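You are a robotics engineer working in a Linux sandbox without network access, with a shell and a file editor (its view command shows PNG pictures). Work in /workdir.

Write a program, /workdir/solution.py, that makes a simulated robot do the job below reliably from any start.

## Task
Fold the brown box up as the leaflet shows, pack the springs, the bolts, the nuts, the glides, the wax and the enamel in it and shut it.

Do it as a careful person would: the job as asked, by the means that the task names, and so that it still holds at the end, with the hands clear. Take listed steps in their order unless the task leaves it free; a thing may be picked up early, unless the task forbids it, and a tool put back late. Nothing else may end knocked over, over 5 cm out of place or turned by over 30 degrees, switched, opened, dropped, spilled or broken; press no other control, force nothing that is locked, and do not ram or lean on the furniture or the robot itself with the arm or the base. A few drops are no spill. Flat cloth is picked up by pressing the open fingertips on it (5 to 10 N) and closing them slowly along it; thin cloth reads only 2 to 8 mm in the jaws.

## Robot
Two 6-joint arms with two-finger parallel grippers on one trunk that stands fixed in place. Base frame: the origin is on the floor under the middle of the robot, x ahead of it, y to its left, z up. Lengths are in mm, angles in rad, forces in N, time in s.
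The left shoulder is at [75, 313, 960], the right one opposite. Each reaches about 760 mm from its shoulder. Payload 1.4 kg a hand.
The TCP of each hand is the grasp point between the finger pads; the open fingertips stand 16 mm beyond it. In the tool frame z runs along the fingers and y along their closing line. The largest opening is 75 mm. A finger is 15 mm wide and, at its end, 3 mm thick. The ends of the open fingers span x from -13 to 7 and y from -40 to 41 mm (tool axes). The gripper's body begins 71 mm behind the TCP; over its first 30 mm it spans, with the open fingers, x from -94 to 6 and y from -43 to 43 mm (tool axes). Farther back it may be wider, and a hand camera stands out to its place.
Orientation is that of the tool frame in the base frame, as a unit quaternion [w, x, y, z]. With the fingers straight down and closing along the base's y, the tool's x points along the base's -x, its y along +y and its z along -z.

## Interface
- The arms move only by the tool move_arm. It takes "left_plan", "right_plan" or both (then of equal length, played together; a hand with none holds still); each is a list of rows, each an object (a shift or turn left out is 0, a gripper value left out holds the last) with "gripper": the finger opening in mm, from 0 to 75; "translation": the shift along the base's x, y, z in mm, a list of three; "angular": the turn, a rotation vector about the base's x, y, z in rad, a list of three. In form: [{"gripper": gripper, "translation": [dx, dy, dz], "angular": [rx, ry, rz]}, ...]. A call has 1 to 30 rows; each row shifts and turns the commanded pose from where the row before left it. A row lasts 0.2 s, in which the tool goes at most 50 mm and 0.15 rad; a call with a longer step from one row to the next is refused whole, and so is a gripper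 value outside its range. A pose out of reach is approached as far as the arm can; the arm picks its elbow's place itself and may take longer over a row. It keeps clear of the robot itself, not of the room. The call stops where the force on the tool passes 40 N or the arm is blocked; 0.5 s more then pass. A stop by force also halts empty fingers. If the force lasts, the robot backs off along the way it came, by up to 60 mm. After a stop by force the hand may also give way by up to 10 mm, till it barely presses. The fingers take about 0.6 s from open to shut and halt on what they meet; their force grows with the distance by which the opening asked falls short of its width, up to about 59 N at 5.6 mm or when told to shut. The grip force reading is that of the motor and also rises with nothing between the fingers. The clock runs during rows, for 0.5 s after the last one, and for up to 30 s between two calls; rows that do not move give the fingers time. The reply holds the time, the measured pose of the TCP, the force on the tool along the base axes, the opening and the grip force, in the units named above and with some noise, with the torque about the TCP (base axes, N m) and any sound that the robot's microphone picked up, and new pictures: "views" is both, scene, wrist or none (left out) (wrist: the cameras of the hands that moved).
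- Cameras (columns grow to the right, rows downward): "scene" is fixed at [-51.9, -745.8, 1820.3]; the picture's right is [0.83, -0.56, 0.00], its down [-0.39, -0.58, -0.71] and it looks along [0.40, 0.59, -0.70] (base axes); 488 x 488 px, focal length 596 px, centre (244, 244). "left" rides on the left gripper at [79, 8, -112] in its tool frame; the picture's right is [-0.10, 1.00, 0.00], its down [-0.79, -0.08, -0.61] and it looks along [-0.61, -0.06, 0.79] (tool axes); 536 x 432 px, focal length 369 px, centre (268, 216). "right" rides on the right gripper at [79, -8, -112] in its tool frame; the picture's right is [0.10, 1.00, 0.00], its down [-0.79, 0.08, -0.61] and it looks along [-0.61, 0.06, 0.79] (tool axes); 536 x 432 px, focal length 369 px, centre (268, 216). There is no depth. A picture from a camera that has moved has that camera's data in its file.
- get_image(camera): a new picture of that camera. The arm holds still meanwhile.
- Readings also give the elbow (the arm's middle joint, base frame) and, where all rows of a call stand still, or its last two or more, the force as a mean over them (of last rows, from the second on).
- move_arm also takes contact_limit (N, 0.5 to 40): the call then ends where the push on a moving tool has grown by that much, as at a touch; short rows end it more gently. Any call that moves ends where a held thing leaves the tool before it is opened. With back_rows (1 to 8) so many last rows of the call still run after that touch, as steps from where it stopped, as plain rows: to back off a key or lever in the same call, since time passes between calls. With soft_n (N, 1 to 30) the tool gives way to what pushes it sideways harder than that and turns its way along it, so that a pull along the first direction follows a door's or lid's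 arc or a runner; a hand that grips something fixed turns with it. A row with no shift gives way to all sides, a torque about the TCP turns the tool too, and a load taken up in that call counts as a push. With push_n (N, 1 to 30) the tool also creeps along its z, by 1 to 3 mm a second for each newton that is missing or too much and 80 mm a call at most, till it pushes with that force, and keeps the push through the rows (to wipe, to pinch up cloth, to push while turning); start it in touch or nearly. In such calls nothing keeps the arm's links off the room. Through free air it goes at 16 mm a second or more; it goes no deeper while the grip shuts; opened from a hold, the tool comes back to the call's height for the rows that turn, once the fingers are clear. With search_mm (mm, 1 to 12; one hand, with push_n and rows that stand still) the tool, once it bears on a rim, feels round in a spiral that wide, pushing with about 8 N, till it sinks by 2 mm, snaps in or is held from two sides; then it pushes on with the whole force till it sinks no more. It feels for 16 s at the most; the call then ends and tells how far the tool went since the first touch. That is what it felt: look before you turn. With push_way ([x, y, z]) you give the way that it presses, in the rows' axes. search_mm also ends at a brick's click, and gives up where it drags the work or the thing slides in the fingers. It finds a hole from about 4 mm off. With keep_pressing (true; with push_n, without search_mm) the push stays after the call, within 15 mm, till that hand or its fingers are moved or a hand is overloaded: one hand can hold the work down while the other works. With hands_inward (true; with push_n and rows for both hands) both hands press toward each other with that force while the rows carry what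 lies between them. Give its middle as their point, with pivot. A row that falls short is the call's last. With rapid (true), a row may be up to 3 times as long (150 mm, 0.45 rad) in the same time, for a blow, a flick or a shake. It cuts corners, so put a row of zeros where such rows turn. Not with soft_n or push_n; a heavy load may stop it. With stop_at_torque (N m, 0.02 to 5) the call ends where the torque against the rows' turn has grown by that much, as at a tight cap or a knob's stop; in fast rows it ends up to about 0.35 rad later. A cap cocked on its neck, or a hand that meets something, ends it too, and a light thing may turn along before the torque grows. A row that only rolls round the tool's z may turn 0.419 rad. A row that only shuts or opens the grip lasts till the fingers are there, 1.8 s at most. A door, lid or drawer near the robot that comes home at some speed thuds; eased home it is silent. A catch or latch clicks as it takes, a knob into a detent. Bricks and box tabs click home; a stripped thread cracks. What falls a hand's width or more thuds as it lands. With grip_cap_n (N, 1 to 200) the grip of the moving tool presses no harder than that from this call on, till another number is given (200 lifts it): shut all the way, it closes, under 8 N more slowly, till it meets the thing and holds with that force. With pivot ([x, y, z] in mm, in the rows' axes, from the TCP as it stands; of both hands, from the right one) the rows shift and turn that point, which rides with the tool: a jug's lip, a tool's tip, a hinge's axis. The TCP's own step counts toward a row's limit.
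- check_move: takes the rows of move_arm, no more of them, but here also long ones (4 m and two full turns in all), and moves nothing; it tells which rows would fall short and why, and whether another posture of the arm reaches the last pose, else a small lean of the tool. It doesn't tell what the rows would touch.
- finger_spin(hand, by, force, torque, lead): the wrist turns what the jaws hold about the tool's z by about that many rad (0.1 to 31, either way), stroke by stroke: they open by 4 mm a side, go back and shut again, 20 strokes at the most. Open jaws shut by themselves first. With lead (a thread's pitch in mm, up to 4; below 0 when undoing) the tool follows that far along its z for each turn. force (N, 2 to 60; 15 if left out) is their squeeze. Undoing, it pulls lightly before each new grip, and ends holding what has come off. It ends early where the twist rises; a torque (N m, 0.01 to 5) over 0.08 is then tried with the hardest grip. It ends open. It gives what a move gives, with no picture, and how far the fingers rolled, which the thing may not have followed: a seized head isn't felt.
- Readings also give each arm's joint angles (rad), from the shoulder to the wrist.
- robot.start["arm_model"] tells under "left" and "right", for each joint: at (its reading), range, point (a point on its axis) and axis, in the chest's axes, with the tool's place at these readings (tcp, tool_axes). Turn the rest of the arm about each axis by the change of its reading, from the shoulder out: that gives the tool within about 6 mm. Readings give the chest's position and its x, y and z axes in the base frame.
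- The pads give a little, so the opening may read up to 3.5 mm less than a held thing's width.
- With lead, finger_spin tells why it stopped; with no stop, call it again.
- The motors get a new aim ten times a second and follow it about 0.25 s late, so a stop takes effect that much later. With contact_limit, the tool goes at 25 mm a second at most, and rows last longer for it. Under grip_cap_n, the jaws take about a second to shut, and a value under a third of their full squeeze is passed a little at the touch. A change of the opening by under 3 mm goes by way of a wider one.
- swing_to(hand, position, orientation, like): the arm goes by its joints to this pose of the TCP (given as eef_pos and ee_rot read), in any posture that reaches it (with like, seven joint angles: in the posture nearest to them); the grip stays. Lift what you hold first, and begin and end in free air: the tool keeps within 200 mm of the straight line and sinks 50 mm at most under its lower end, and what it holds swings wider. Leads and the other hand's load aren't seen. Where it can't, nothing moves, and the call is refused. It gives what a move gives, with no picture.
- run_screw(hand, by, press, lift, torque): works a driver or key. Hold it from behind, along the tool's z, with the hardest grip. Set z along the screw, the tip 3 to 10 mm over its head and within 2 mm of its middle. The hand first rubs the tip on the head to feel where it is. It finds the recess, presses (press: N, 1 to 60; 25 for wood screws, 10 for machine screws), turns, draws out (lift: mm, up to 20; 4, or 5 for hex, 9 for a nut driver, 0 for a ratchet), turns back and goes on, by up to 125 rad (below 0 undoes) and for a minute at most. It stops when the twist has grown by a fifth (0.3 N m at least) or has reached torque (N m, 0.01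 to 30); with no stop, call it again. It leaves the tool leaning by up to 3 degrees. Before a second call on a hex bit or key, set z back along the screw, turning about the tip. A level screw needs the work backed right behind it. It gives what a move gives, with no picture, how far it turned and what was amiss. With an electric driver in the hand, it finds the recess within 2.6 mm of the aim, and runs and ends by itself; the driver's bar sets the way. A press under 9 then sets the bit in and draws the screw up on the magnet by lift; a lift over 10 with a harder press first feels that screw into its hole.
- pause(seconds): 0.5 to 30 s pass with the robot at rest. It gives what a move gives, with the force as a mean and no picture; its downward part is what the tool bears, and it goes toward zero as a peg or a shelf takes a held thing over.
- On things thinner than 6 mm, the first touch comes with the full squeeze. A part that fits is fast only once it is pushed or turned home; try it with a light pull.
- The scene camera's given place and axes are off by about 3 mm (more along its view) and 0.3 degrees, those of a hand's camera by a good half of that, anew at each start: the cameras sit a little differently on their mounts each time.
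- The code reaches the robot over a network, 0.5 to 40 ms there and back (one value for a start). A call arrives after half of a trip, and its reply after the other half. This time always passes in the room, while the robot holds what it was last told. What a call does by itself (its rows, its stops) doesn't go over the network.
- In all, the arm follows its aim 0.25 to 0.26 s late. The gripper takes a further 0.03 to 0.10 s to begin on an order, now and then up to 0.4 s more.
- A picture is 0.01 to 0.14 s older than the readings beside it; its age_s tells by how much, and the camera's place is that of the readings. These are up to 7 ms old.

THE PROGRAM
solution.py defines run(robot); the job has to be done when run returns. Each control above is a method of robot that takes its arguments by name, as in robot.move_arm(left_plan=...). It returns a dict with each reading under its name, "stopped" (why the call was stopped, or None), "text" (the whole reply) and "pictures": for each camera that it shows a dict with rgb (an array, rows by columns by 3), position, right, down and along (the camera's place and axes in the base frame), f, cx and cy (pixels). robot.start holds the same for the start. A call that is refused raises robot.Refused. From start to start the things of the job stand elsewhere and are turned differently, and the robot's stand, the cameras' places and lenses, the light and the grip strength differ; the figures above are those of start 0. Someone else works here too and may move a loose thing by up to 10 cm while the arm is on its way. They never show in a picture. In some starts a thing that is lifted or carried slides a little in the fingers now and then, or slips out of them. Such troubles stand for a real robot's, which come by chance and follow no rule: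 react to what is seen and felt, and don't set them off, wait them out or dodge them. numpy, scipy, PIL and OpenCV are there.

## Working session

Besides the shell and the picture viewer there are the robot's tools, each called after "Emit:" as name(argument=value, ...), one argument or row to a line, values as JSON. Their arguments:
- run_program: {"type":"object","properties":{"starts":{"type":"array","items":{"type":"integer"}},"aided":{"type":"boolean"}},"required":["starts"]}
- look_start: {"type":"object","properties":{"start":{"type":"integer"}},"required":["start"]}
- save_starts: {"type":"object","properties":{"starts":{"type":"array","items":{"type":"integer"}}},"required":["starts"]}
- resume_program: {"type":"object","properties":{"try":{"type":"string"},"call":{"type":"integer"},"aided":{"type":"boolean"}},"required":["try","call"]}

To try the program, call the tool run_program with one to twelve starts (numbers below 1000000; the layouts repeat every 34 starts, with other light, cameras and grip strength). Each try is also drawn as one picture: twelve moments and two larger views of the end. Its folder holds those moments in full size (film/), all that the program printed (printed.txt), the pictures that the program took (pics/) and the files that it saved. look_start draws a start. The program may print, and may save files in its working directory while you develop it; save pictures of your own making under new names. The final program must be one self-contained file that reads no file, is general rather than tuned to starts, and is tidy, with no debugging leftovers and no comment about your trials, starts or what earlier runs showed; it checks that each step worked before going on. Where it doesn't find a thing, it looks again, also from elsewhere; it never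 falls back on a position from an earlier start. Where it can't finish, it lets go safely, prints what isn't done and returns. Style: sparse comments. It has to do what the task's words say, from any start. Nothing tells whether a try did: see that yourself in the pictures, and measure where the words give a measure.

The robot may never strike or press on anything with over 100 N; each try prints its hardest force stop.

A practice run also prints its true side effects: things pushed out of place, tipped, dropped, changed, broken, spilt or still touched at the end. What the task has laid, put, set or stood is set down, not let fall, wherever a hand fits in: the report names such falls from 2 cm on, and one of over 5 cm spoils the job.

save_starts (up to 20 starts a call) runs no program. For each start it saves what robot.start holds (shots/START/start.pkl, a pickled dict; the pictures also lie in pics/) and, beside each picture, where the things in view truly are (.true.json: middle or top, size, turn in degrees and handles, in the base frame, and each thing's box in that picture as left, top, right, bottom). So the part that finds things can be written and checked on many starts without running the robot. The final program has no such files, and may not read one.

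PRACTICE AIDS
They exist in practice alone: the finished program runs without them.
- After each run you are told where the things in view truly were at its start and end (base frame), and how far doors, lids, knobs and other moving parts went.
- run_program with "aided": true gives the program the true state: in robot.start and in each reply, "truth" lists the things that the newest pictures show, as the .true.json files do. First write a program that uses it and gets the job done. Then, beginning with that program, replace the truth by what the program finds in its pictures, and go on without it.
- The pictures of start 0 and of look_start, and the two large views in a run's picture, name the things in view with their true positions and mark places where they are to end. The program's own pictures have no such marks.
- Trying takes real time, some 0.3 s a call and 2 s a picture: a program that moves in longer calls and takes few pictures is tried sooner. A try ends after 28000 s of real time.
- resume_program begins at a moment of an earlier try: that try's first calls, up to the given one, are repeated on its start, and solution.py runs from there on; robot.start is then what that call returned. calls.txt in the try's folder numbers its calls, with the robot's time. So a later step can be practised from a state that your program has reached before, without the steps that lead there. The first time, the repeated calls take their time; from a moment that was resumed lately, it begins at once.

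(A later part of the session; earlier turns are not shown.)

```bash
cd /workdir/dev; cat plan.py bench.py eyes.py main.py
```

```text
class Planner:
    """Rates hand poses by the room (mm) that they leave to joint limits, the robot's stand, the wall, the leaflet, the box and loose items."""

    def __init__(self, rig, board, items):
        self.rig, self.board, self.items = rig, board, items

    def room(self, s, w, placed, skip=(), clear_of_tip=34, beside=None):
        rig = self.rig
        q, tau, margin = rig.joints(s, w, 1)
        if margin < 0:
            return margin * 100 - 20, None
        aimed = q + tau / STIFF
        cloud = arm_balls(s, q, w.grip)
        if w.force.any():
            cloud = np.r_[cloud, arm_balls(s, aimed, w.grip)]
            margin = min(margin, ik(s, *fk(s, aimed))[1])
        stand = (np.hypot(np.maximum(cloud[:, 0] - 162, 0), np.maximum(cloud[:, 2] - 893, 0)) - cloud[:, 3])[cloud[:, 2] > 815].min()
        own = hand_cloud(w.grip)
        hand = own @ w.R.T + w.tcp()
        loose = min([item.gaps(hand).min() for item in self.items if np.linalg.norm(item.c - w.p) < 220], default=99)
        hand = hand[own[:, 2] < 16 - clear_of_tip]
        world = hand @ rig.F.T + rig.o - self.board
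        leaflet = (200 + .3 * world[:, 2] - world[:, 0])[abs(world[:, 1]) < 260].min(initial=99)
        room = min(margin * 100, stand - 6, (rig.wall - leftmost(cloud)) / 3, leaflet - 5, loose - 4, hand[:, 2].min() - 3, panel_gap(hand, placed, skip) - 2)
        return room if beside is None else min(room, (ball_gap(cloud, beside) - 12) / 1.5), cloud

    def rate(self, s, path, **kw):
        """Least room along a list of (way, panel frames), and the points that the arm sweeps."""
        least, clouds = 15, []
        for w, placed in path:
            room, cloud = self.room(s, w, placed, **kw)
            least = min(least, room)
            if cloud is None or least < -5:
                return min(least, -6), None
            clouds.append(cloud)
        return least, np.concatenate(clouds)

    def best(self, options, **kw):
        """options: (cost, side, path, payload); gives the workable ones, best first, with room and swept points."""
        rated = []
        for cost, s, path, payload in sorted(options, key=lambda o: o[0]):
            if len(rated) >= 24 and 15 - cost < sorted(r[0] for r in rated)[-24]:
                break
            room, cloud = self.rate(s, path, **kw)
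            if cloud is not None:
                rated.append((room - cost, room, cost, s, cloud, payload))
        return sorted(rated, key=lambda r: -r[0])

    def holds(self, s, spots, shapes, force):
        """Ways of pressing a closed hand on one of the spots, clear of the box in all its shapes."""
        out = []
        for spot in spots:
            away = self.rig.F.T @ (self.rig.F @ spot + self.rig.o - (60, 300 * SIGN[s], 0))
            bearing = np.degrees(np.arctan2(away[1], away[0]))
            for tilt, off in [(0, 0)] + [(t, o) for t in (15, 28, 38, 47) for o in (-70, -35, 0, 35, 70)]:
                for roll in (-90, -45, 0, 45, 90):
                    R = swivel(np.cross(level(bearing + off), UP), tilt) @ aim(-UP, level(bearing + 180 + roll))
                    if R[2, 0] > .3:
                        continue
                    w = Way(spot, R, 0, (0, 0, -force), (-6 * np.clip(R[2, 0] * 8, -1, 1), 0, 16))
                    room, cloud = self.room(s, w, shapes[0], clear_of_tip=20)
                    if room > 0:
                        hand = hand_cloud(0)
                        hand = hand[hand[:, 2] < -4] @ R.T + w.tcp()
                        room = min(room, 15, *[panel_gap(hand, placed) - 2 for placed in shapes])
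                        out.append((room, tilt / 15, w, cloud))
        return out

    def pair(self, options, spots, shapes, force, **kw):
        """The best worker out of the options, with a way for the other hand to hold the blank meanwhile.

        spots(payload) lists (cost, place) for the holding hand."""
        best, known = (-1e9,), {}
        for score, room, cost, s, cloud, payload in self.best(options, **kw)[:24]:
            if score < best[0]:
                break
            for price, spot in spots(payload):
                key = (s, *spot)
                if score - price < best[0]:
                    continue
                if key not in known:
                    known[key] = self.holds(OTHER[s], [vec(*spot)], shapes, force)
                for space, lean, w, points in known[key]:
                    if min(room, space) - cost - price - lean > best[0]:
                        apart = (ball_gap(cloud, points) - 12) / 1.5
                        least = min(room, space, apart)
                        best = max(best, (least - cost - price - lean - 20 * (least < 0), least, s, payload, w), key=lambda b: b[0])
        if len(best) == 1 or best[1] < -3:
            raise Trouble('no room for the hands')
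        return best[1:]


# where each hand's camera looks at the flat blank (x, y), with the hand's roll and tilt
SURVEY = {'left': ((0, 110, 0, 0), (-30, 100, 80, 0), (20, 10, 45, 15), (-40, -20, 0, 30), (30, 130, -45, 10), (-10, 60, -90, 0), (0, 200, -60, 20), (-90, 280, 0, 0), (70, 290, 0, 0)),
          'right': ((0, -270, 0, 0), (-30, -250, -80, 0), (20, -120, -45, 15), (-40, -40, 0, 30), (30, -280, 45, 10), (-10, -170, 90, 0), (0, -370, 60, 20), (-90, -440, 0, 0), (70, -450, 0, 0))}


class Bench:
    """What is known of the box and the items, how the hands get about, and how they look."""

    def __init__(self, robot):
        self.rig = Rig(robot)
        self.rig.o = vec(0, 0, BOARD_TOP)
        self.board, self.scene = (vec(2000, 0, BOARD_TOP), np.eye(3)), None
        self.angle, self.latched = dict(FLAT), set()
        self.loose, self.packed, self.tried = {}, {}, []

    def planner(self, without=None):
        items = {**{name: item.into(self.rig.o, self.rig.F) for name, item in self.loose.items() if item}, **self.packed}
        return Planner(self.rig, self.board[0], [item for name, item in items.items() if name != without])

    def shape(self, **changes):
        return frames({**self.angle, **changes})

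    def bearing(self, s, spot):
        away = self.rig.F.T @ (self.rig.F @ spot + self.rig.o - (60, 300 * SIGN[s], 0))
        return np.degrees(np.arctan2(away[1], away[0]))

    def rest_way(self, s, back=0):
        rig = self.rig
        Q = rz(np.arcsin(min(.64, (rig.wall - 385) / 390)) if s == 'left' else -.7 - back / 300)
        return Way(rig.F.T @ (vec(60, 300 * SIGN[s], 930 + back) + Q[:, 0] * 275 - rig.o), rig.F.T @ Q @ DOWN)

    def parked(self, s):
        return np.linalg.norm(self.rig.here(s).p - self.rest_way(s).p) < 25

    def park(self, s):
        if not self.parked(s):
            self.travel(s, self.rest_way(s))

    def aside(self, s, w):
        """The same pose, moved toward the arm's own side of the table."""
        rig = self.rig
        p = rig.F @ w.p + rig.o - (60, 300 * SIGN[s], 0)
        shift = SIGN[s] * np.clip(-SIGN[s] * p[1] - 40, 0, 150)
        yaw = np.arctan2(p[1] + shift, p[0]) - np.arctan2(p[1], p[0])
        return w.but(p=w.p + rig.F[1] * shift, R=rz(yaw) @ w.R)

    def passing(self, s, w):
        """A pose on the way, drawn toward the middle of the arm's reach till it is clear of the stand, the wall and the leaflet."""
        radius = np.hypot(*(self.rig.F @ w.p + self.rig.o)[:2] - (60, 300 * SIGN[s]))
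        planner, inward = self.planner(), level(self.bearing(s, w.p)) * np.sign(340 - radius)
        return max((w.by(inward * mm) for mm in (0, 20, 40, 60)), key=lambda v: min(12, planner.room(s, v, {})[0]))

    def above(self, s, w, height):
        """The pose raised to a height, and drawn in a little if the arm would be stretched out there."""
        ways = [w.by(UP * max(0, height - w.p[2]) - level(self.bearing(s, w.p)) * mm) for mm in (0, 5, 10, 15, 20)]
        return next((v for v in ways if self.rig.joints(s, v, 1)[2] > .02), ways[0])

    def travel(self, s, w, height=100, **kw):
        """Up, across (by the arm's own side if the other arm is in the way) and on to a pose above w."""
        rig = self.rig
        start, end = self.above(s, rig.here(s), height), self.above(s, w.slack().but(p=w.tcp() + w.R @ TIP, at=TIP), height)
        for a, b in ((start, end), (self.aside(s, start), self.aside(s, end))):
            q0, q1 = rig.joints(s, a)[0], rig.joints(s, b)[0]
            n = int(abs(q1 - q0).max() / .25) + 1
            ways = [start, a]
            for k in range(1, n):
                p, R = fk(s, q0 + (q1 - q0) * k / n)
                p = rig.F.T @ (p + R @ TIP - rig.o)
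                ways.append(self.passing(s, Way((*p[:2], a.p[2] + (b.p[2] - a.p[2]) * k / n), rig.F.T @ R, w.grip)))
            ways += [b, end]
            gaps = [ball_gap(arm_balls(s, rig.joints(s, v, 1)[0]), rig.balls(OTHER[s])) for v in ways]
            if min(gaps) > min(gaps[0], gaps[-1], 60) - 2:
                break
        return rig.go({s: [v for v, u in zip(ways, ways[1:] + [None]) if v is not u]}, **kw)

    def scene_view(self, screens=()):
        return View(self.rig.last['pictures']['scene'], *self.scene, (1, .05), [self.rig.balls(s) for s in SIGN], screens)

    def look_at(self, s, spot, roll=0, tilt=0, at=(-18, 0, 139)):
        """Takes a hand's camera to where it sees a spot, as near to the given roll and tilt as it can, for a picture."""
        bearing, placed = self.bearing(s, spot), self.shape()
        options = []
        for lean in (-20, 0, 10, 20, 30, 40):
            for more in (0, -30, 30, -60, 60, -90, 90):
                R = swivel(np.cross(level(bearing), UP), lean) @ aim(-UP, level(bearing + 180 + roll + more))
                w = Way(spot, R, 75, at=at)
                w = Way(w.tcp() + R @ TIP, R, 75)
                w = w.by(UP * max(0, 100 - w.p[2]))
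                options.append((abs(lean - tilt) / 8 + abs(more) / 20, s, [(w, placed)], w))
        for *_, w in self.planner().best(options)[:1]:
            self.park(OTHER[s])
            if self.travel(s, w, rest=4, views='wrist'):
                return Shot(self.rig, s)

    def survey(self):
        """Finds the blank, calibrates the cameras and the arms on it, and finds the items."""
        rig = self.rig
        if 'scene' not in rig.last['pictures']:
            rig.snap(SIGN, 'scene')
        self.scene = camera_pose(rig.last['pictures']['scene'])
        for tries in range(5):
            views = [self.scene_view()]
            found = find_blank(views[0])
            if found:
                rig.wall = found[0][0][1] + 525
                if tries:
                    break
            for s in SIGN:
                self.travel(s, self.rest_way(s, 40 * tries).but(grip=75))
            rig.snap(SIGN, 'scene')
        else:
            raise Trouble('the blank is not to be seen')
        self.board, (rig.o, rig.F), edges = found
        self.scene = views[0].c, views[0].R
        for s in SIGN:
            for shift in (0, 25, -25):
                shots = [self.look_at(s, vec(x + shift, y - abs(shift) * SIGN[s], 0), roll, tilt) for x, y, roll, tilt in SURVEY[s]]
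                shots = [shot for shot in shots if shot]
                x, agree = calibrate(shots, rig.o, rig.F, edges)
                if agree >= 6:
                    break
            else:
                raise Trouble(f'the {s} camera does not make out the blank')
            rig.cal[s] = x
            views += [shot.view(x) for shot in shots[-4:]]
            self.park(s)
        self.loose = {name: find_item(name, views, self.board, rig.o) for name in ITEMS}

    def look(self, s, *guesses, loaded=False):
        """Updates the box's place and crease angles from the cameras, trusting that of hand s most.

        Each guess names creases that may have turned far, with their ranges; the one that fits best is taken."""
        rig = self.rig
        hands = [s] + [OTHER[s]] * (not self.parked(OTHER[s]))
        rig.snap(hands, 'both')
        views = [Shot(rig, hand, loaded or hand != s).view(rig.cal[hand], (.4, .12) if hand == s else (1.5, .4)) for hand in hands] + [self.scene_view()]

        def best(stray):
            found = []
            for loose in guesses or [{}]:
                free = [name for name, deg in self.angle.items() if (abs(deg) > 5 or PARTS[name][0] in loose) and name not in self.latched]
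                found.append(Sighting(views, rig.o, rig.F, self.angle, loose, free, stray))
            return max(found, key=lambda seen: seen.points * (1.5 - .5 / max(seen.share, .1)))
        seen = best(7)
        if seen.share < .72:
            wide = best(26)
            seen = wide if wide.points > seen.points * 1.12 else seen
        if seen.points < 40 or seen.share < .36:
            print('  lost', seen.points, seen.share)  #D
            raise Trouble('the box is not to be made out')
        rig.o, rig.F, self.angle = seen.o, seen.F, seen.angle
        report(self, seen, seen.support)  #D
        return seen

    def seek_box(self, *guesses):
        """Finds the box afresh, with both hands out of the way."""
        rig = self.rig
        for s in SIGN:
            self.park(s)
        rig.snap(SIGN, 'scene')
        rig.o, rig.F = find_box(self.scene_view(), rig.o, rig.F, self.angle)
        print('  seek', rig.o - self.board[0], np.degrees(log(rig.F)[2]))  #D
        self.look_at('left', vec(-40, 60, 0), 0, 15, (-35, 0, 150))
        self.look('left', *guesses)


# joint offsets, shift and turn of the arm's foot, shift and turn of the camera's mount (mm, degrees)
ARM_DOUBT = vec(.5, .7, .7, 3, 3, 3, 10, 10, 10, .2, 1, .8, 1.8, 1.8, 1.8, .2, .2, .2)
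SPINE = grid((0,), (-300, 0, 200), (0,))


def camera_pose(picture):
    return vec(*picture['position']), np.array([picture[k] for k in ('right', 'down', 'along')]).T


class Shot:
    """A hand camera's newest picture, with the readings beside it."""

    def __init__(self, rig, s, loaded=False):
        self.side, self.picture, self.q, self.grip = s, rig.last['pictures'][s], rig.q(s), rig.last[s + '_grip_width']
        self.load, self.other = rig.strain(s) if loaded else 0, rig.balls(OTHER[s])
        (p, R), (c, C) = fk(s, self.q), camera_pose(self.picture)
        self.mount = R.T @ (c - p), R.T @ C

    def mounted(self, x):
        return self.mount[0] + x[12:15], turn(np.radians(x[15:])) @ self.mount[1]

    def camera(self, x):
        (p, R), (c, C) = true_pose(self.side, self.q, x, self.load), self.mounted(x)
        return p + R @ c, R @ C

    def view(self, x, doubt=(.4, .12), screens=()):
        p, R = true_pose(self.side, self.q, x, self.load)
        finger = np.r_[FINGER + (1, -1, 1), FINGER + (1, 2, 1)] + (0, self.grip / 2, 0)
        solids = [part * (1, m, 1) for m in (1, -1) for part in (finger[finger[:, 2] > -20], finger[finger[:, 2] < 0])]
        solids.append(grid((-94, 7), (-52, 52), (-60, -90)))
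        return View(self.picture, *self.camera(x), doubt, [self.other], [P @ R.T + p for P in solids] + list(screens))

    def tips(self, x):
        c, C = self.mounted(x)
        d = (grid((6,), (-1, 1), (16,)) * (1, self.grip / 2 + 1.9, 1) - c) @ C
        return vec(self.picture['cx'], self.picture['cy']) - .5 + self.picture['f'] * d[:, :2] / d[:, 2:]

    def match(self, x, o, F, chosen, sweep):
        """Finds from the flat blank where the camera truly was."""
        view = self.view(x)
        cover, self.points = fit_camera(view, o, F, chosen, sweep)
        axes = np.kron(np.eye(2), F.T)
        self.found, self.scale = (view.c, view.R), np.linalg.solve(np.linalg.cholesky(2 * cover + np.diag(np.repeat((.3, .004), 3))), axes)

    def miss(self, x):
        c, R = self.camera(x)
        return self.scale @ np.r_[c - self.found[0], np.degrees(log(R @ self.found[1].T))]


def calibrate(shots, o, F, chosen):
    """An arm's calibration from its pictures of the flat blank and of its own fingertips, and how many of them agree."""
    x = np.zeros(18)
    tips = np.array([[fingertip(shot.picture['rgb'], uv) - uv for uv in shot.tips(x)] for shot in shots])
    tips = np.ma.median(np.ma.masked_invalid(tips), 0).filled(np.nan) + shots[0].tips(x)

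    def misses(x, used):
        return np.concatenate([shot.miss(x) for shot in used] + [x / ARM_DOUBT, np.nan_to_num(shots[0].tips(x) - tips).ravel() / .7])
    for sweep, loss, used in ((9, 'soft_l1', shots[:6]), (1.5, 'soft_l1', shots), (0, 'cauchy', shots)):
        for shot in used:
            shot.match(x, o, F, chosen, sweep)
        used = [shot for shot in used if shot.points > 25]
        x = least_squares(misses, x, args=(used,), loss=loss, f_scale=1.5, x_scale=ARM_DOUBT, max_nfev=20, ftol=1e-3).x
        print('  cal', sweep, [f'{shot.points:.0f}/{np.linalg.norm(shot.miss(x)):.1f}' for shot in used], x, (shots[0].tips(x) - tips).ravel())  #D
    return x, sum(np.linalg.norm(shot.miss(x)) < 6 for shot in used)


def refine_frame(view, o, F, chosen):
    fitted = copy(view)
    fit_camera(fitted, o, F, chosen, 1.5)
    back, middle, front = view.on_level(fitted.project(SPINE @ F.T + o)[0], BOARD_TOP)
    return middle, rz(np.arctan2(*(front - back)[:2] * (-1, 1)))


def find_blank(view):
    """The frames of the board and the flat blank, and the edges that go with the blank's; None if in doubt. Fits the view's camera to these."""
    board = refine_frame(view, *find_board(view), ~CARD)
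    blank = refine_frame(view, *find_box(view, *board, FLAT), CARD)
    centred = abs(SPINE @ (blank[1] - board[1]).T + blank[0] - board[0]).max() < 6
    print('  board', board[0], np.degrees(log(board[1])[2]).round(1), 'blank', blank[0], np.degrees(log(blank[1])[2]).round(1), abs(SPINE @ (blank[1] - board[1]).T + blank[0] - board[0]).max().round(1))  #D
    if centred:
        board = blank = refine_frame(view, *blank, CARD | centred)
    points = fit_camera(view, *blank, CARD | centred, 1)[1]
    print('  blank', blank[0], np.degrees(log(blank[1])[2]).round(1), points.round())  #D
    return (board, blank, CARD | centred) if points > 30 + 30 * centred else None


def run(robot):
    job = Folder(robot)
    begin(job)  #D
    steps = [('finding the things', job.take_stock), ('the side walls', job.fold_sides), ('the ears', job.fold_ears),
             ('the front wall', job.fold_front), ('packing', job.fill), ('the wings and the flap', job.fold_lid_flaps), ('shutting the lid', job.close)]
    try:
        while steps:
            stage(job, len(steps))  #D
            job.persist(steps[0][1])
            steps.pop(0)
    except Exception as why:
        crashed(why)  #D
        print(f'Not done: {", ".join(label for label, _ in steps)} ({why})')
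    with suppress(Trouble, robot.Refused):
        job.withdraw()
    peek(job, 'left', 'end'), stage(job, 0)  #D
```

```bash
cd /workdir/dev; cat pack.py
```

```text
# where each item goes if the hand can get there: x, y and turn in the box
SLOTS = {'springs': (52, 20, 90), 'bolts': (-52, 47, 0), 'nuts': (3, 50, 90), 'glides': (-52, -3, 0), 'wax': (12, -55, 0), 'enamel': (-50, -58, 0)}
ROOM = vec(-82, -78, 3), vec(82, 72, 46)
# where each hand can put an item down that is in the blank's way
LAY_BY = {'left': (vec(-60, 245, 0), vec(150, 330, 28)), 'right': (vec(-85, -320, 3), vec(85, -185, 31))}
FINGER_RIM = SKIN.reshape(-1, 5, 2, 3)[::2, ::4].reshape(-1, 3)
PAD = vec(-2, 0, 11)


def fingers(grip):
    rim = FINGER_RIM + (0, grip / 2, 0)
    return np.r_[rim, rim * (1, -1, 1)]


def fits_in(item):
    """Whether an item in the box's frame leaves room for the lid, its wings and its flap."""
    skin = item.skin()
    return (skin.min(0) > ROOM[0] - (9, 11, 20)).all() and (skin.max(0) < ROOM[1] + (9, 8, 5)).all()


class Tray:
    """The open box or a lay-by and what lies there as a map of heights, and the places in it for a held item."""

    def __init__(self, rig, item, others, room=ROOM, margin=3):
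        self.rig, self.on_edge, self.others, self.room, self.known = rig, item.tilt() > 60, others, room, {}
        self.slot = SLOTS[item.name][:2] if room is ROOM else np.mean(room, 0)[:2]
        x, y = np.mgrid[-500:500, -500:500]
        self.height = np.where(((abs(x) > 94) | (y > 83) | (y < -86) & (abs(x) > 36)) & (room is ROOM), 59, room[0][2]).astype(np.float32)
        self.booked = np.zeros_like(self.height)
        for other, (x, y, deg) in SLOTS.items():
            if other in others:
                self.paint(self.height, others[other], others[other].skin()[:, 2].max(), margin)
                self.paint(self.booked, others[other], .7, margin + 4)
            elif other != item.name:
                self.paint(self.booked, Item(other, vec(x, y, 0), swivel(UP, deg)), 1, 4)

    def paint(self, plane, item, value, margin):
        hull = cv2.convexHull(np.rint(item.skin()[:, 1::-1] + 500).astype(np.int32))
        mask = cv2.dilate(cv2.fillConvexPoly(np.zeros(plane.shape, np.uint8), hull, 1), cv2.getStructuringElement(cv2.MORPH_ELLIPSE, (2 * margin + 1,) * 2))
        np.maximum(plane, mask * np.float32(value), out=plane)

    def under(self, plane, spots, points):
        i, j = [np.rint(a[:, :2]).astype(int) @ (1000, 1) for a in (spots + 500, points.clip(-160, 160))]
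        return plane.ravel()[i[:, None] + j]

    def place(self, s, held, width):
        """The cost and the hand's way of the best place for an item held as given in tool axes, or None."""
        key = s, width, *np.rint(np.r_[held.c / 3, abs(held.R[:, 2]) * 12, held.R[0, 2] * held.R[2, 2] * 12, abs(held.R[1, 0]) * (not is_round(held.name))])
            self.known[key] = self.search(s, held, width)

    def search(self, s, held, width):
        best = (45, None)
        for pitch in sorted(range(-42, 43, 7), key=lambda deg: held.out_of(0, DOWN @ ry(np.radians(deg))).tilt()):
            R = DOWN @ ry(np.radians(pitch))
            item = held.out_of(0, R)
            tilt, fall = item.tilt(), item.c[2] - item.toppled().c[2]
            price = abs(pitch) / 25 + (tilt / 5 + fall / 4 if tilt < 48 and fall < 14 else 22 if tilt > 80 and self.on_edge else 99)
            for yaw in range(0, 360, 15) if price < best[0] else ():
                best = min(best, self.at_turn(s, held, width, swivel(UP, yaw) @ R, price), key=lambda b: b[0])
        return best if best[1] else None

    def at_turn(self, s, held, width, R, price):
        rig, item = self.rig, held.out_of(0, R)
        foot = vec(*item.c[:2], item.skin()[:, 2].min())
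        flat = item.toppled().skin() - foot
        body, hand = np.r_[item.skin()[::2] - foot, flat], np.r_[fingers(width + 12), PALM] @ R.T - foot
        low, high = (self.room[0] - body.min(0))[:2], (self.room[1] - body.max(0))[:2]
        corners = grid(*[np.linspace(a, b, 3) for a, b in zip(low, high)], (3,))
        margin = vec(*[min(ik(s, rig.F @ (p - foot + UP * h) + rig.o, rig.F @ R)[1] + h / 2e3 for h in (0, 110)) for p in corners]).reshape(3, 3)
        if margin.max() < .1 or (low > high).any():
            return 99, None
        spots = grid(*[np.linspace(a, b, 25) for a, b in zip(low, high)], (0,))
        blend = np.maximum(0, 1 - abs(np.linspace(0, 2, 25)[:, None] - np.arange(3)))
        margin = (blend @ margin @ blend.T).ravel()
        below = self.under(self.height, spots, body)
        spots[:, 2] = below.max(1)
        borne = (below > spots[:, 2:] - 2).mean(1)
        lift = np.maximum((self.under(self.height, spots, hand) - hand[:, 2]).max(1) - spots[:, 2], 0)
        cost = price + np.linalg.norm(spots[:, :2] - self.slot, axis=1) / 20 + lift + np.maximum(.25 - margin, 0) * 30
        cost += np.where(spots[:, 2] > 4, 20 * (1.35 - borne), 10 * self.under(self.booked, spots, body).mean(1))
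        cost += 99 * ((margin < .1) | (lift > 6) | (borne < .75) | (spots[:, 2] + flat[:, 2].max() > self.room[1][2]))
        k = cost.argmin()
        return cost[k], Way(spots[k] + UP * lift[k] - foot, R, at=(0, 0, 0))


def in_hand(item, w, axis):
    """An item in tool axes, once the jaws have centred it and squared its given axis with them."""
    held = item.into(w.tcp(), w.R)
    a = w.R.T @ axis
    square = turn(np.cross(a, (0, 1, 0)) * np.sign(a[1]))
    return Item(item.name, held.c * (1, 0, 1), square @ held.R)


def grasps(item, height_under):
    """Ways of putting the open fingers round an item: cost, way, the item's axis between them and its width."""
    k = abs(item.R[2]).argmax()
    if is_round(item.name):
        axes = [(item.R @ level(deg), item.half[0]) for deg in range(0, 360, 20)] + [(item.R[:, 2] * m, item.half[2]) for m in (1, -1)]
    else:
        axes = [(item.R[:, j] * m, item.half[j]) for j in range(3) for m in (1, -1)]
    for axis, half in axes:
        if half > 31 or abs(axis[2]) > .65:
            continue
        lean = np.degrees(np.arcsin(abs(axis[2])))
        for follow in (1, .5) if lean > 8 else (0,):
            y = unit(axis * (1, 1, follow))
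            upright = aim(y * y[2] - UP, np.cross(UP, y))
            for pitch in (0, -14, 14, -26, 26, -34, 34, -41, 41):
                for spare in (13, 8):
                    w = Way(item.c, upright @ ry(np.radians(pitch)), min(75, 2 * (half + spare)), at=PAD)
                    P = np.r_[fingers(w.grip), fingers(2 * half)] @ w.R.T + w.tcp()
                    lift = max(0, (height_under(P) + 3 - P[:, 2]).max() / -upright[2, 2])
                    if lift < (item.half[2] - 1 if k == 2 else 6):
                        cost = lift * .8 + abs(pitch) / 12 + lean * (1.2 - follow) / 4 + (13 - w.grip / 2 + half) * .7
                        yield cost, w.by(-upright[:, 2] * lift), axis, 2 * half


def backed(w, mm):
    return w.by(-w.R[:, 2] * mm)


class Packer(Bench):
    carrier = None

    def height_under(self, P):
        return np.where(within(PARTS['near wing'][3], P) | within(PARTS['lid'][3], P), 3, ground(P @ self.rig.F.T + self.rig.o, self.board) - self.rig.o[2])

    def raised(self, w, mm):
        """The way moved up, square to its closing line. From under the stand's edge a hand comes out along its fingers."""
        if (self.rig.F @ w.p + self.rig.o)[0] < 215 and w.R[0, 2] < 0:
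            return backed(w, -mm / w.R[2, 2])
        return w.by(unit(UP - w.R[:, 1] * w.R[2, 1]) * mm)

    def standing(self):
        return {name: frame for name, frame in self.shape().items() if name.split()[0] in ('near', 'far', 'front', 'top', 'inner') and 'wing' not in name}

    def choose(self, name, tray, keep=None):
        """The best grasp from which the item can also be put in the box: hand, way, axis and width. keep is a grasp to stay near."""
        rig, item = self.rig, self.loose[name].into(self.rig.o, self.rig.F)
        planner, walls, best = self.planner(name), self.standing(), (60, None)
        options = [(cost + (np.linalg.norm(log(w.R @ keep[1].R.T)) * 8 + 9 * (s != keep[0]) if keep else 0), s, w, axis, width)
                   for cost, w, axis, width in grasps(item, self.height_under) for s in SIGN if ik(s, rig.F @ w.tcp() + rig.o, rig.F @ w.R)[1] > 0]
        for cost, s, w, axis, width in sorted(options, key=lambda o: o[0]):
            if cost + 1 > best[0] or best[1] and len(tray.known) > 6:
                break
            room = planner.rate(s, [(w, walls), (backed(w, 40).but(grip=75), walls), (backed(w, 90).but(grip=75), walls)], clear_of_tip=64)[0]
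            room = min(room, panel_gap(fingers(w.grip) @ w.R.T + w.tcp(), walls) - 3)
            cost += max(0, 12 - room) * .7
            if room > 0 and cost + 1 < best[0]:
                place = tray.place(s, in_hand(item, w, axis), width)
                if place and cost + place[0] < best[0]:
                    best = cost + place[0], (s, w, axis, width)
                    note = f'cost {cost:.1f}+{place[0]:.1f} room {room:.0f}'  #D
        if best[1]: print('  choose', name, best[1][0], note, 'z', best[1][1].R[:, 2] * 57, 'x', best[1][1].R[:, 0], best[1][1].grip, best[1][3])  #D
        return best[1]

    def screens(self):
        """The upper halves of the walls, which may hide items."""
        walls = [np.c_[PARTS[name][3], np.zeros(len(PARTS[name][3]))] @ Q.T + t for name, (Q, t) in self.standing().items()]
        return [np.maximum(P, (-1e3, -1e3, 27)) @ self.rig.F.T + self.rig.o for P in walls if P[:, 2].max() > 27]

    def spot(self, name, view):
        """Notes where a view shows an item, if it does."""
        item = find_item(name, [view], self.board, self.rig.o, self.loose[name])
        report_item(self, name, item, 'spot')  #D
        self.loose[name] = item or self.loose[name]
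        return item

    def glance(self, name, s):
        self.rig.snap([s], 'wrist')
        return self.spot(name, Shot(self.rig, s).view(self.rig.cal[s], screens=self.screens()))

    def peer(self, name, place, roll=0, tilt=0):
        """Looks for an item at a place with the nearer hand."""
        rig = self.rig
        s = 'left' if (rig.F @ place + rig.o)[1] > 0 else 'right'
        shot = self.look_at(s, place, roll, tilt, (-35, 0, 128))
        return shot and self.spot(name, shot.view(rig.cal[s], screens=self.screens()))

    def locate(self, name):
        """Looks for an item where it was, then over the whole bench."""
        rig, known = self.rig, self.loose[name]
        if known and any(self.peer(name, known.into(rig.o, rig.F).c, roll, tilt) for roll, tilt in ((30, 0), (-40, 10))):
            return
        for s in SIGN:
            self.park(s)
        rig.snap(SIGN, 'scene')
        if self.spot(name, self.scene_view(self.screens())):
            self.peer(name, self.loose[name].into(rig.o, rig.F).c)
            return
        places = grid((-170, 0, 170), (440, 260, 80, -100, -280, -460, -620), (0,))
        start = known.into(rig.o, rig.F).c if known else vec(0, 0, 0)
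        if not any(self.peer(name, place) for place in sorted(places, key=lambda p: np.linalg.norm(p - start))):
            raise Trouble(f'the {name} cannot be found')

    def lower(self, s, w, height):
        """Comes down on w in short steps; gives the height at which something bore the hand, or 0."""
        rig = self.rig
        free = rig.push(s)[2]
        for h in np.arange(0, height - 2, 6)[::-1]:
            ok = rig.go({s: self.raised(w, h)}, step=6, rest=2)
            above = rig.here(s, w.at, True).p[2] - w.p[2]
            rig.show(f'lower {h} free {free:.1f}', s)  #D
            if not ok or free - rig.push(s)[2] > 7 and above > h + 1:
                return max(above, 0)
        return 0

    def nudge(self, name):
        """Drags an item that cannot be gripped where it lies toward the middle of an arm's reach."""
        rig, item = self.rig, self.loose[name].into(self.rig.o, self.rig.F)
        if (abs(item.c[:2]) < 95).all():
            raise Trouble(f'the {name} cannot be gripped in the box')
        s = 'left' if self.loose[name].c[1] > 0 else 'right'
        planner, walls, bearing = self.planner(name), self.standing(), self.bearing(s, item.c)
        hand = fingers(0)

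        def options():
            for course in range(0, 360, 30):
                d = level(bearing + course)
                swept = (item.skin()[::3] + np.arange(0, 101, 20)[:, None, None] * d).reshape(-1, 3)
                x, y, _ = rig.F @ (item.c + d * 90) + rig.o - (60, 300 * SIGN[s], 0)
                cost = abs(np.hypot(x, y) - 380) / 10 + max(0, 220 - x) / 5 + max(0, y + 300 * SIGN[s] + 170 - rig.wall) / 3
                cost += 20 * ((self.height_under(swept) - swept[:, 2]).max() > 8 and item.tilt() < 5)
                cost += 20 * (min([other.gaps(swept).min() for other in planner.items], default=9) < 4) + 35 * (panel_gap(swept[len(swept) // 6:], walls) < 6)
                for tilt in (0, 20, -20, 30, -30, 38, 44):
                    for roll in (0, -50, 50, -95, 95):
                        R = swivel(np.cross(level(bearing), UP), tilt) @ aim(-UP, level(bearing + 180 + roll))

                        def way(mm, R=R, d=d):
                            P = (hand - TIP) @ R.T + (*(item.c + d * mm)[:2], 0)
                            return Way((*(item.c + d * mm)[:2], (np.maximum(self.height_under(P), self.height_under(P + d * 10)) + 3 - P[:, 2]).max()), R, 0)
                        first = next(mm for mm in range(-20, -140, -5) if item.gaps(hand @ R.T + way(mm).tcp()).min() > 7 or mm < -130)
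                        if first > -90:
                            yield cost + abs(tilt) / 6, s, [(way(mm).by(UP * h), walls) for mm in (first, first + 100) for h in (0, 100)], (way, first)
        found = planner.best(options())
        if not found or found[0][1] < 0:
            raise Trouble(f'the {name} cannot be reached')
        way, first = found[0][-1]
        print('  nudge', name, found[0][:3], way(first).p, way(first + 100).p, way(0).R[:, 2] * 57, way(0).R[:, 0])  #D
        self.park(OTHER[s])
        self.travel(s, way(first), grip_cap_n=10)
        rig.reach(s, way(first).by(UP * 30), tol=2, step=20)
        if self.lower(s, way(first), 30) < 5:
            for mm in range(first + 25, first + 101, 25):
                rig.go({s: [way(k) for k in (mm - 17, mm - 8, mm)]}, step=5, rest=1)
                rig.show('drag', s)  #D
                if np.linalg.norm(rig.here(s).p - way(mm).p) > 16:
                    break
        now = rig.here(s)
        rig.go({s: [now.by(unit(way(first).p - way(0).p) * 8), now.by(unit(way(first).p - way(0).p) * 8 + UP * 40)]}, step=10)
        self.loose[name] = Item(name, item.c + (now.p - way(first).p) * (.8, .8, 0), item.R).out_of(rig.o, rig.F)

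    def pick(self, name, tray):
        """Grips an item and lifts it; gives the hand, the item in its axes and the width, or None."""
        rig, choice = self.rig, self.choose(name, tray)
        if not choice:
            return self.nudge(name)
        for back in (90, 40):
            for _ in range(3):
                s, w, axis, width = choice
                look = backed(w, back).but(grip=75)
                if np.linalg.norm(log(rig.here(s).R @ w.R.T)) > .3 or np.linalg.norm(rig.here(s, w.at).p - look.p) > 70:
                    self.park(OTHER[s])
                    self.travel(s, backed(w, 90).but(grip=75), grip_cap_n=25)
                rig.go({s: look}, step=20, rest=3)
                if not self.glance(name, s) and back == 90 and not self.peer(name, w.p):
                    return
                choice = self.choose(name, tray, choice)
                if not choice:
                    return
                if choice[0] == s and np.linalg.norm(choice[1].p - w.p) < 12 and np.linalg.norm(log(choice[1].R @ w.R.T)) < .3:
                    break
        s, w, axis, width = choice
        rig.reach(s, self.raised(w, 24), tol=1.5, step=15, grip_cap_n=25)
        above = self.lower(s, w, 24)
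        if above < 5:
            shut = self.raised(w, above + (above > 0)).but(grip=0)
            held = in_hand(self.loose[name].into(rig.o, rig.F), rig.here(s), axis)
            rig.go({s: shut}, rest=7)
            print('  grip', name, rig.last[s + '_grip_width'], width)  #D
            if -6 < rig.last[s + '_grip_width'] - width < 5:
                self.carrier = s
                if rig.go({s: [self.raised(shut, 30), backed(self.raised(shut, 30), 45)]}, step=10) and rig.last[s + '_grip_width'] > width - 6:
                    return s, held, width
                return self.set_down()
        self.let_go(s, w.grip)

    def let_go(self, s, grip):
        rig = self.rig
        now = rig.here(s, loaded=True)
        rig.go({s: now}, step=4)
        rig.go({s: now.but(grip=min(grip, 75))}, rest=4)
        clear = self.raised(now, 30)
        clear = clear.by(UP * max(0, 70 - clear.p[2]))
        rig.go({s: [self.raised(now, 10), self.raised(now, 30), clear, backed(clear, 15).but(grip=75)]}, step=12, rest=3)
        self.carrier = None

    def set_down(self):
        """Lowers what a hand still carries onto whatever is under it."""
        rig, s = self.rig, self.carrier
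        now = rig.here(s)
        if rig.last[s + '_grip_width'] > 8:
            self.lower(s, self.raised(now, -now.p[2] - 8), now.p[2] + 8)
        self.let_go(s, rig.last[s + '_grip_width'] + 12)

    def withdraw(self):
        """Lets go of everything and takes both hands to rest."""
        rig = self.rig
        if self.carrier:
            self.set_down()
        busy = [s for s in SIGN if not self.parked(s)]
        for s in busy:
            width = rig.last[s + '_grip_width']
            now = rig.here(s, loaded=True).but(grip=min(75, width + 20) if width > 1.5 else None)
            rig.go({s: now}, step=6, rest=3)
            if now.p[2] < 90:
                with suppress(Trouble):
                    rig.go({s: self.above(s, backed(now, 35), 0)}, step=10)
        for s in sorted(busy, key=lambda s: -SIGN[s] * rig.here(s).p[1]) * 3:
            with suppress(Trouble):
                self.edge_away(s)
                self.park(s)

    def edge_away(self, s):
        """Moves a hand up and outward in short steps till it is well clear of the other arm."""
        rig = self.rig
        for _ in range(5):
            other, now = rig.balls(OTHER[s]), rig.here(s)
            if ball_gap(rig.balls(s), other) > 25:
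                break
            steps = [now.by(d) for d in grid((-15, 0, 15), (0, 20 * SIGN[s]), (5, 20)) if rig.joints(s, now.by(d), 1)[2] > 0]
            rig.go({s: max(steps, key=lambda w: ball_gap(arm_balls(s, rig.joints(s, w, 1)[0]), other), default=now)}, step=10, rest=1)

    def put(self, name, s, held, width, tray):
        """Sets the held item down in the box. Where it lands on another's edge, it tries again with more room."""
        rig, placed = self.rig, tray.place(s, held, width)
        for margin in (7, 11, None):
            if not placed:
                break
            w = placed[1]
            hang = max(((TIP - held.skin()) @ R[2]).max() for R in (rig.here(s).R, w.R))
            if not self.travel(s, w, height=75 + hang, rest=2):
                break
            self.look(s)
            if not rig.reach(s, self.raised(w, 26), tol=1.5, step=15) or rig.last[s + '_grip_width'] < width - 6:
                break
            placed = self.lower(s, w, 26) > 9 and margin and Tray(rig, self.loose[name], tray.others, tray.room, margin).place(s, held, width)
            if not placed:
                self.carrier = None
        now = rig.here(s, loaded=True)
        self.loose[name] = held.out_of(now.tcp(), now.R).toppled().out_of(rig.o, rig.F)
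        report_item(self, name, self.loose[name], 'put')  #D
        if self.carrier:
            self.set_down()
        else:
            self.let_go(s, width + 12)

    def carry(self, name, room, done):
        """Takes an item to the box or a lay-by, as often as it takes till it is seen to lie as it should."""
        rig, seen = self.rig, False
        for _ in range(8):
            if not seen:
                self.locate(name)
            item = self.loose[name].into(rig.o, rig.F)
            others = self.packed if room is ROOM else {other.name: other for other in self.planner(name).items}
            tray = Tray(rig, item, others, room)
            if done(item, tray):
                return item
            got, seen = self.pick(name, tray), False
            if got:
                self.put(name, *got, tray)
                felt = self.loose[name]
                seen = self.glance(name, got[0]) or self.peer(name, felt.into(rig.o, rig.F).c, 30)
                if seen and np.linalg.norm(seen.c - felt.c) < 15 and felt.tilt() < 60:
                    self.loose[name] = Item(name, felt.c + (seen.c - felt.c) * (.4, .4, 0), felt.R, seen.sightings)
        raise Trouble(f'the {name} cannot be put in place')

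    def pack(self, name):
        def done(item, tray):
            wedged = (abs(item.c[:2]) < 92).all() and item.skin()[:, 2].max() < 58
            return fits_in(item) or wedged and not self.choose(name, tray)
        self.packed[name] = self.carry(name, ROOM, done)
        del self.loose[name]

    def take_stock(self):
        if not self.loose:
            self.survey()
        for name, item in self.loose.items():
            if not item:
                with suppress(Trouble):
                    self.locate(name)
            report_item(self, name, self.loose[name], 'survey')  #D

    def persist(self, step):
        """Carries out a step; where it breaks off, frees the hands, finds the box again and takes it up anew."""
        for _ in range(2):
            try:
                return step()
            except Trouble as why:
                print('!! persist', end=' ')  #D
                print(why)
            self.withdraw()
            if self.loose or self.packed:
                with suppress(Trouble):
                    self.seek_box()
        step()

    def pack_all(self):
        for name in list(ITEMS) * 2:
            print('==', name, self.rig.robot.n)  #D
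            try:
                if name in self.loose:
                    self.pack(name)
            except Trouble as why:
                print(f'{name}: {why}')
                self.withdraw()
                self.seek_box()
        if self.loose:
            raise Trouble('not packed: ' + ', '.join(self.loose))
```

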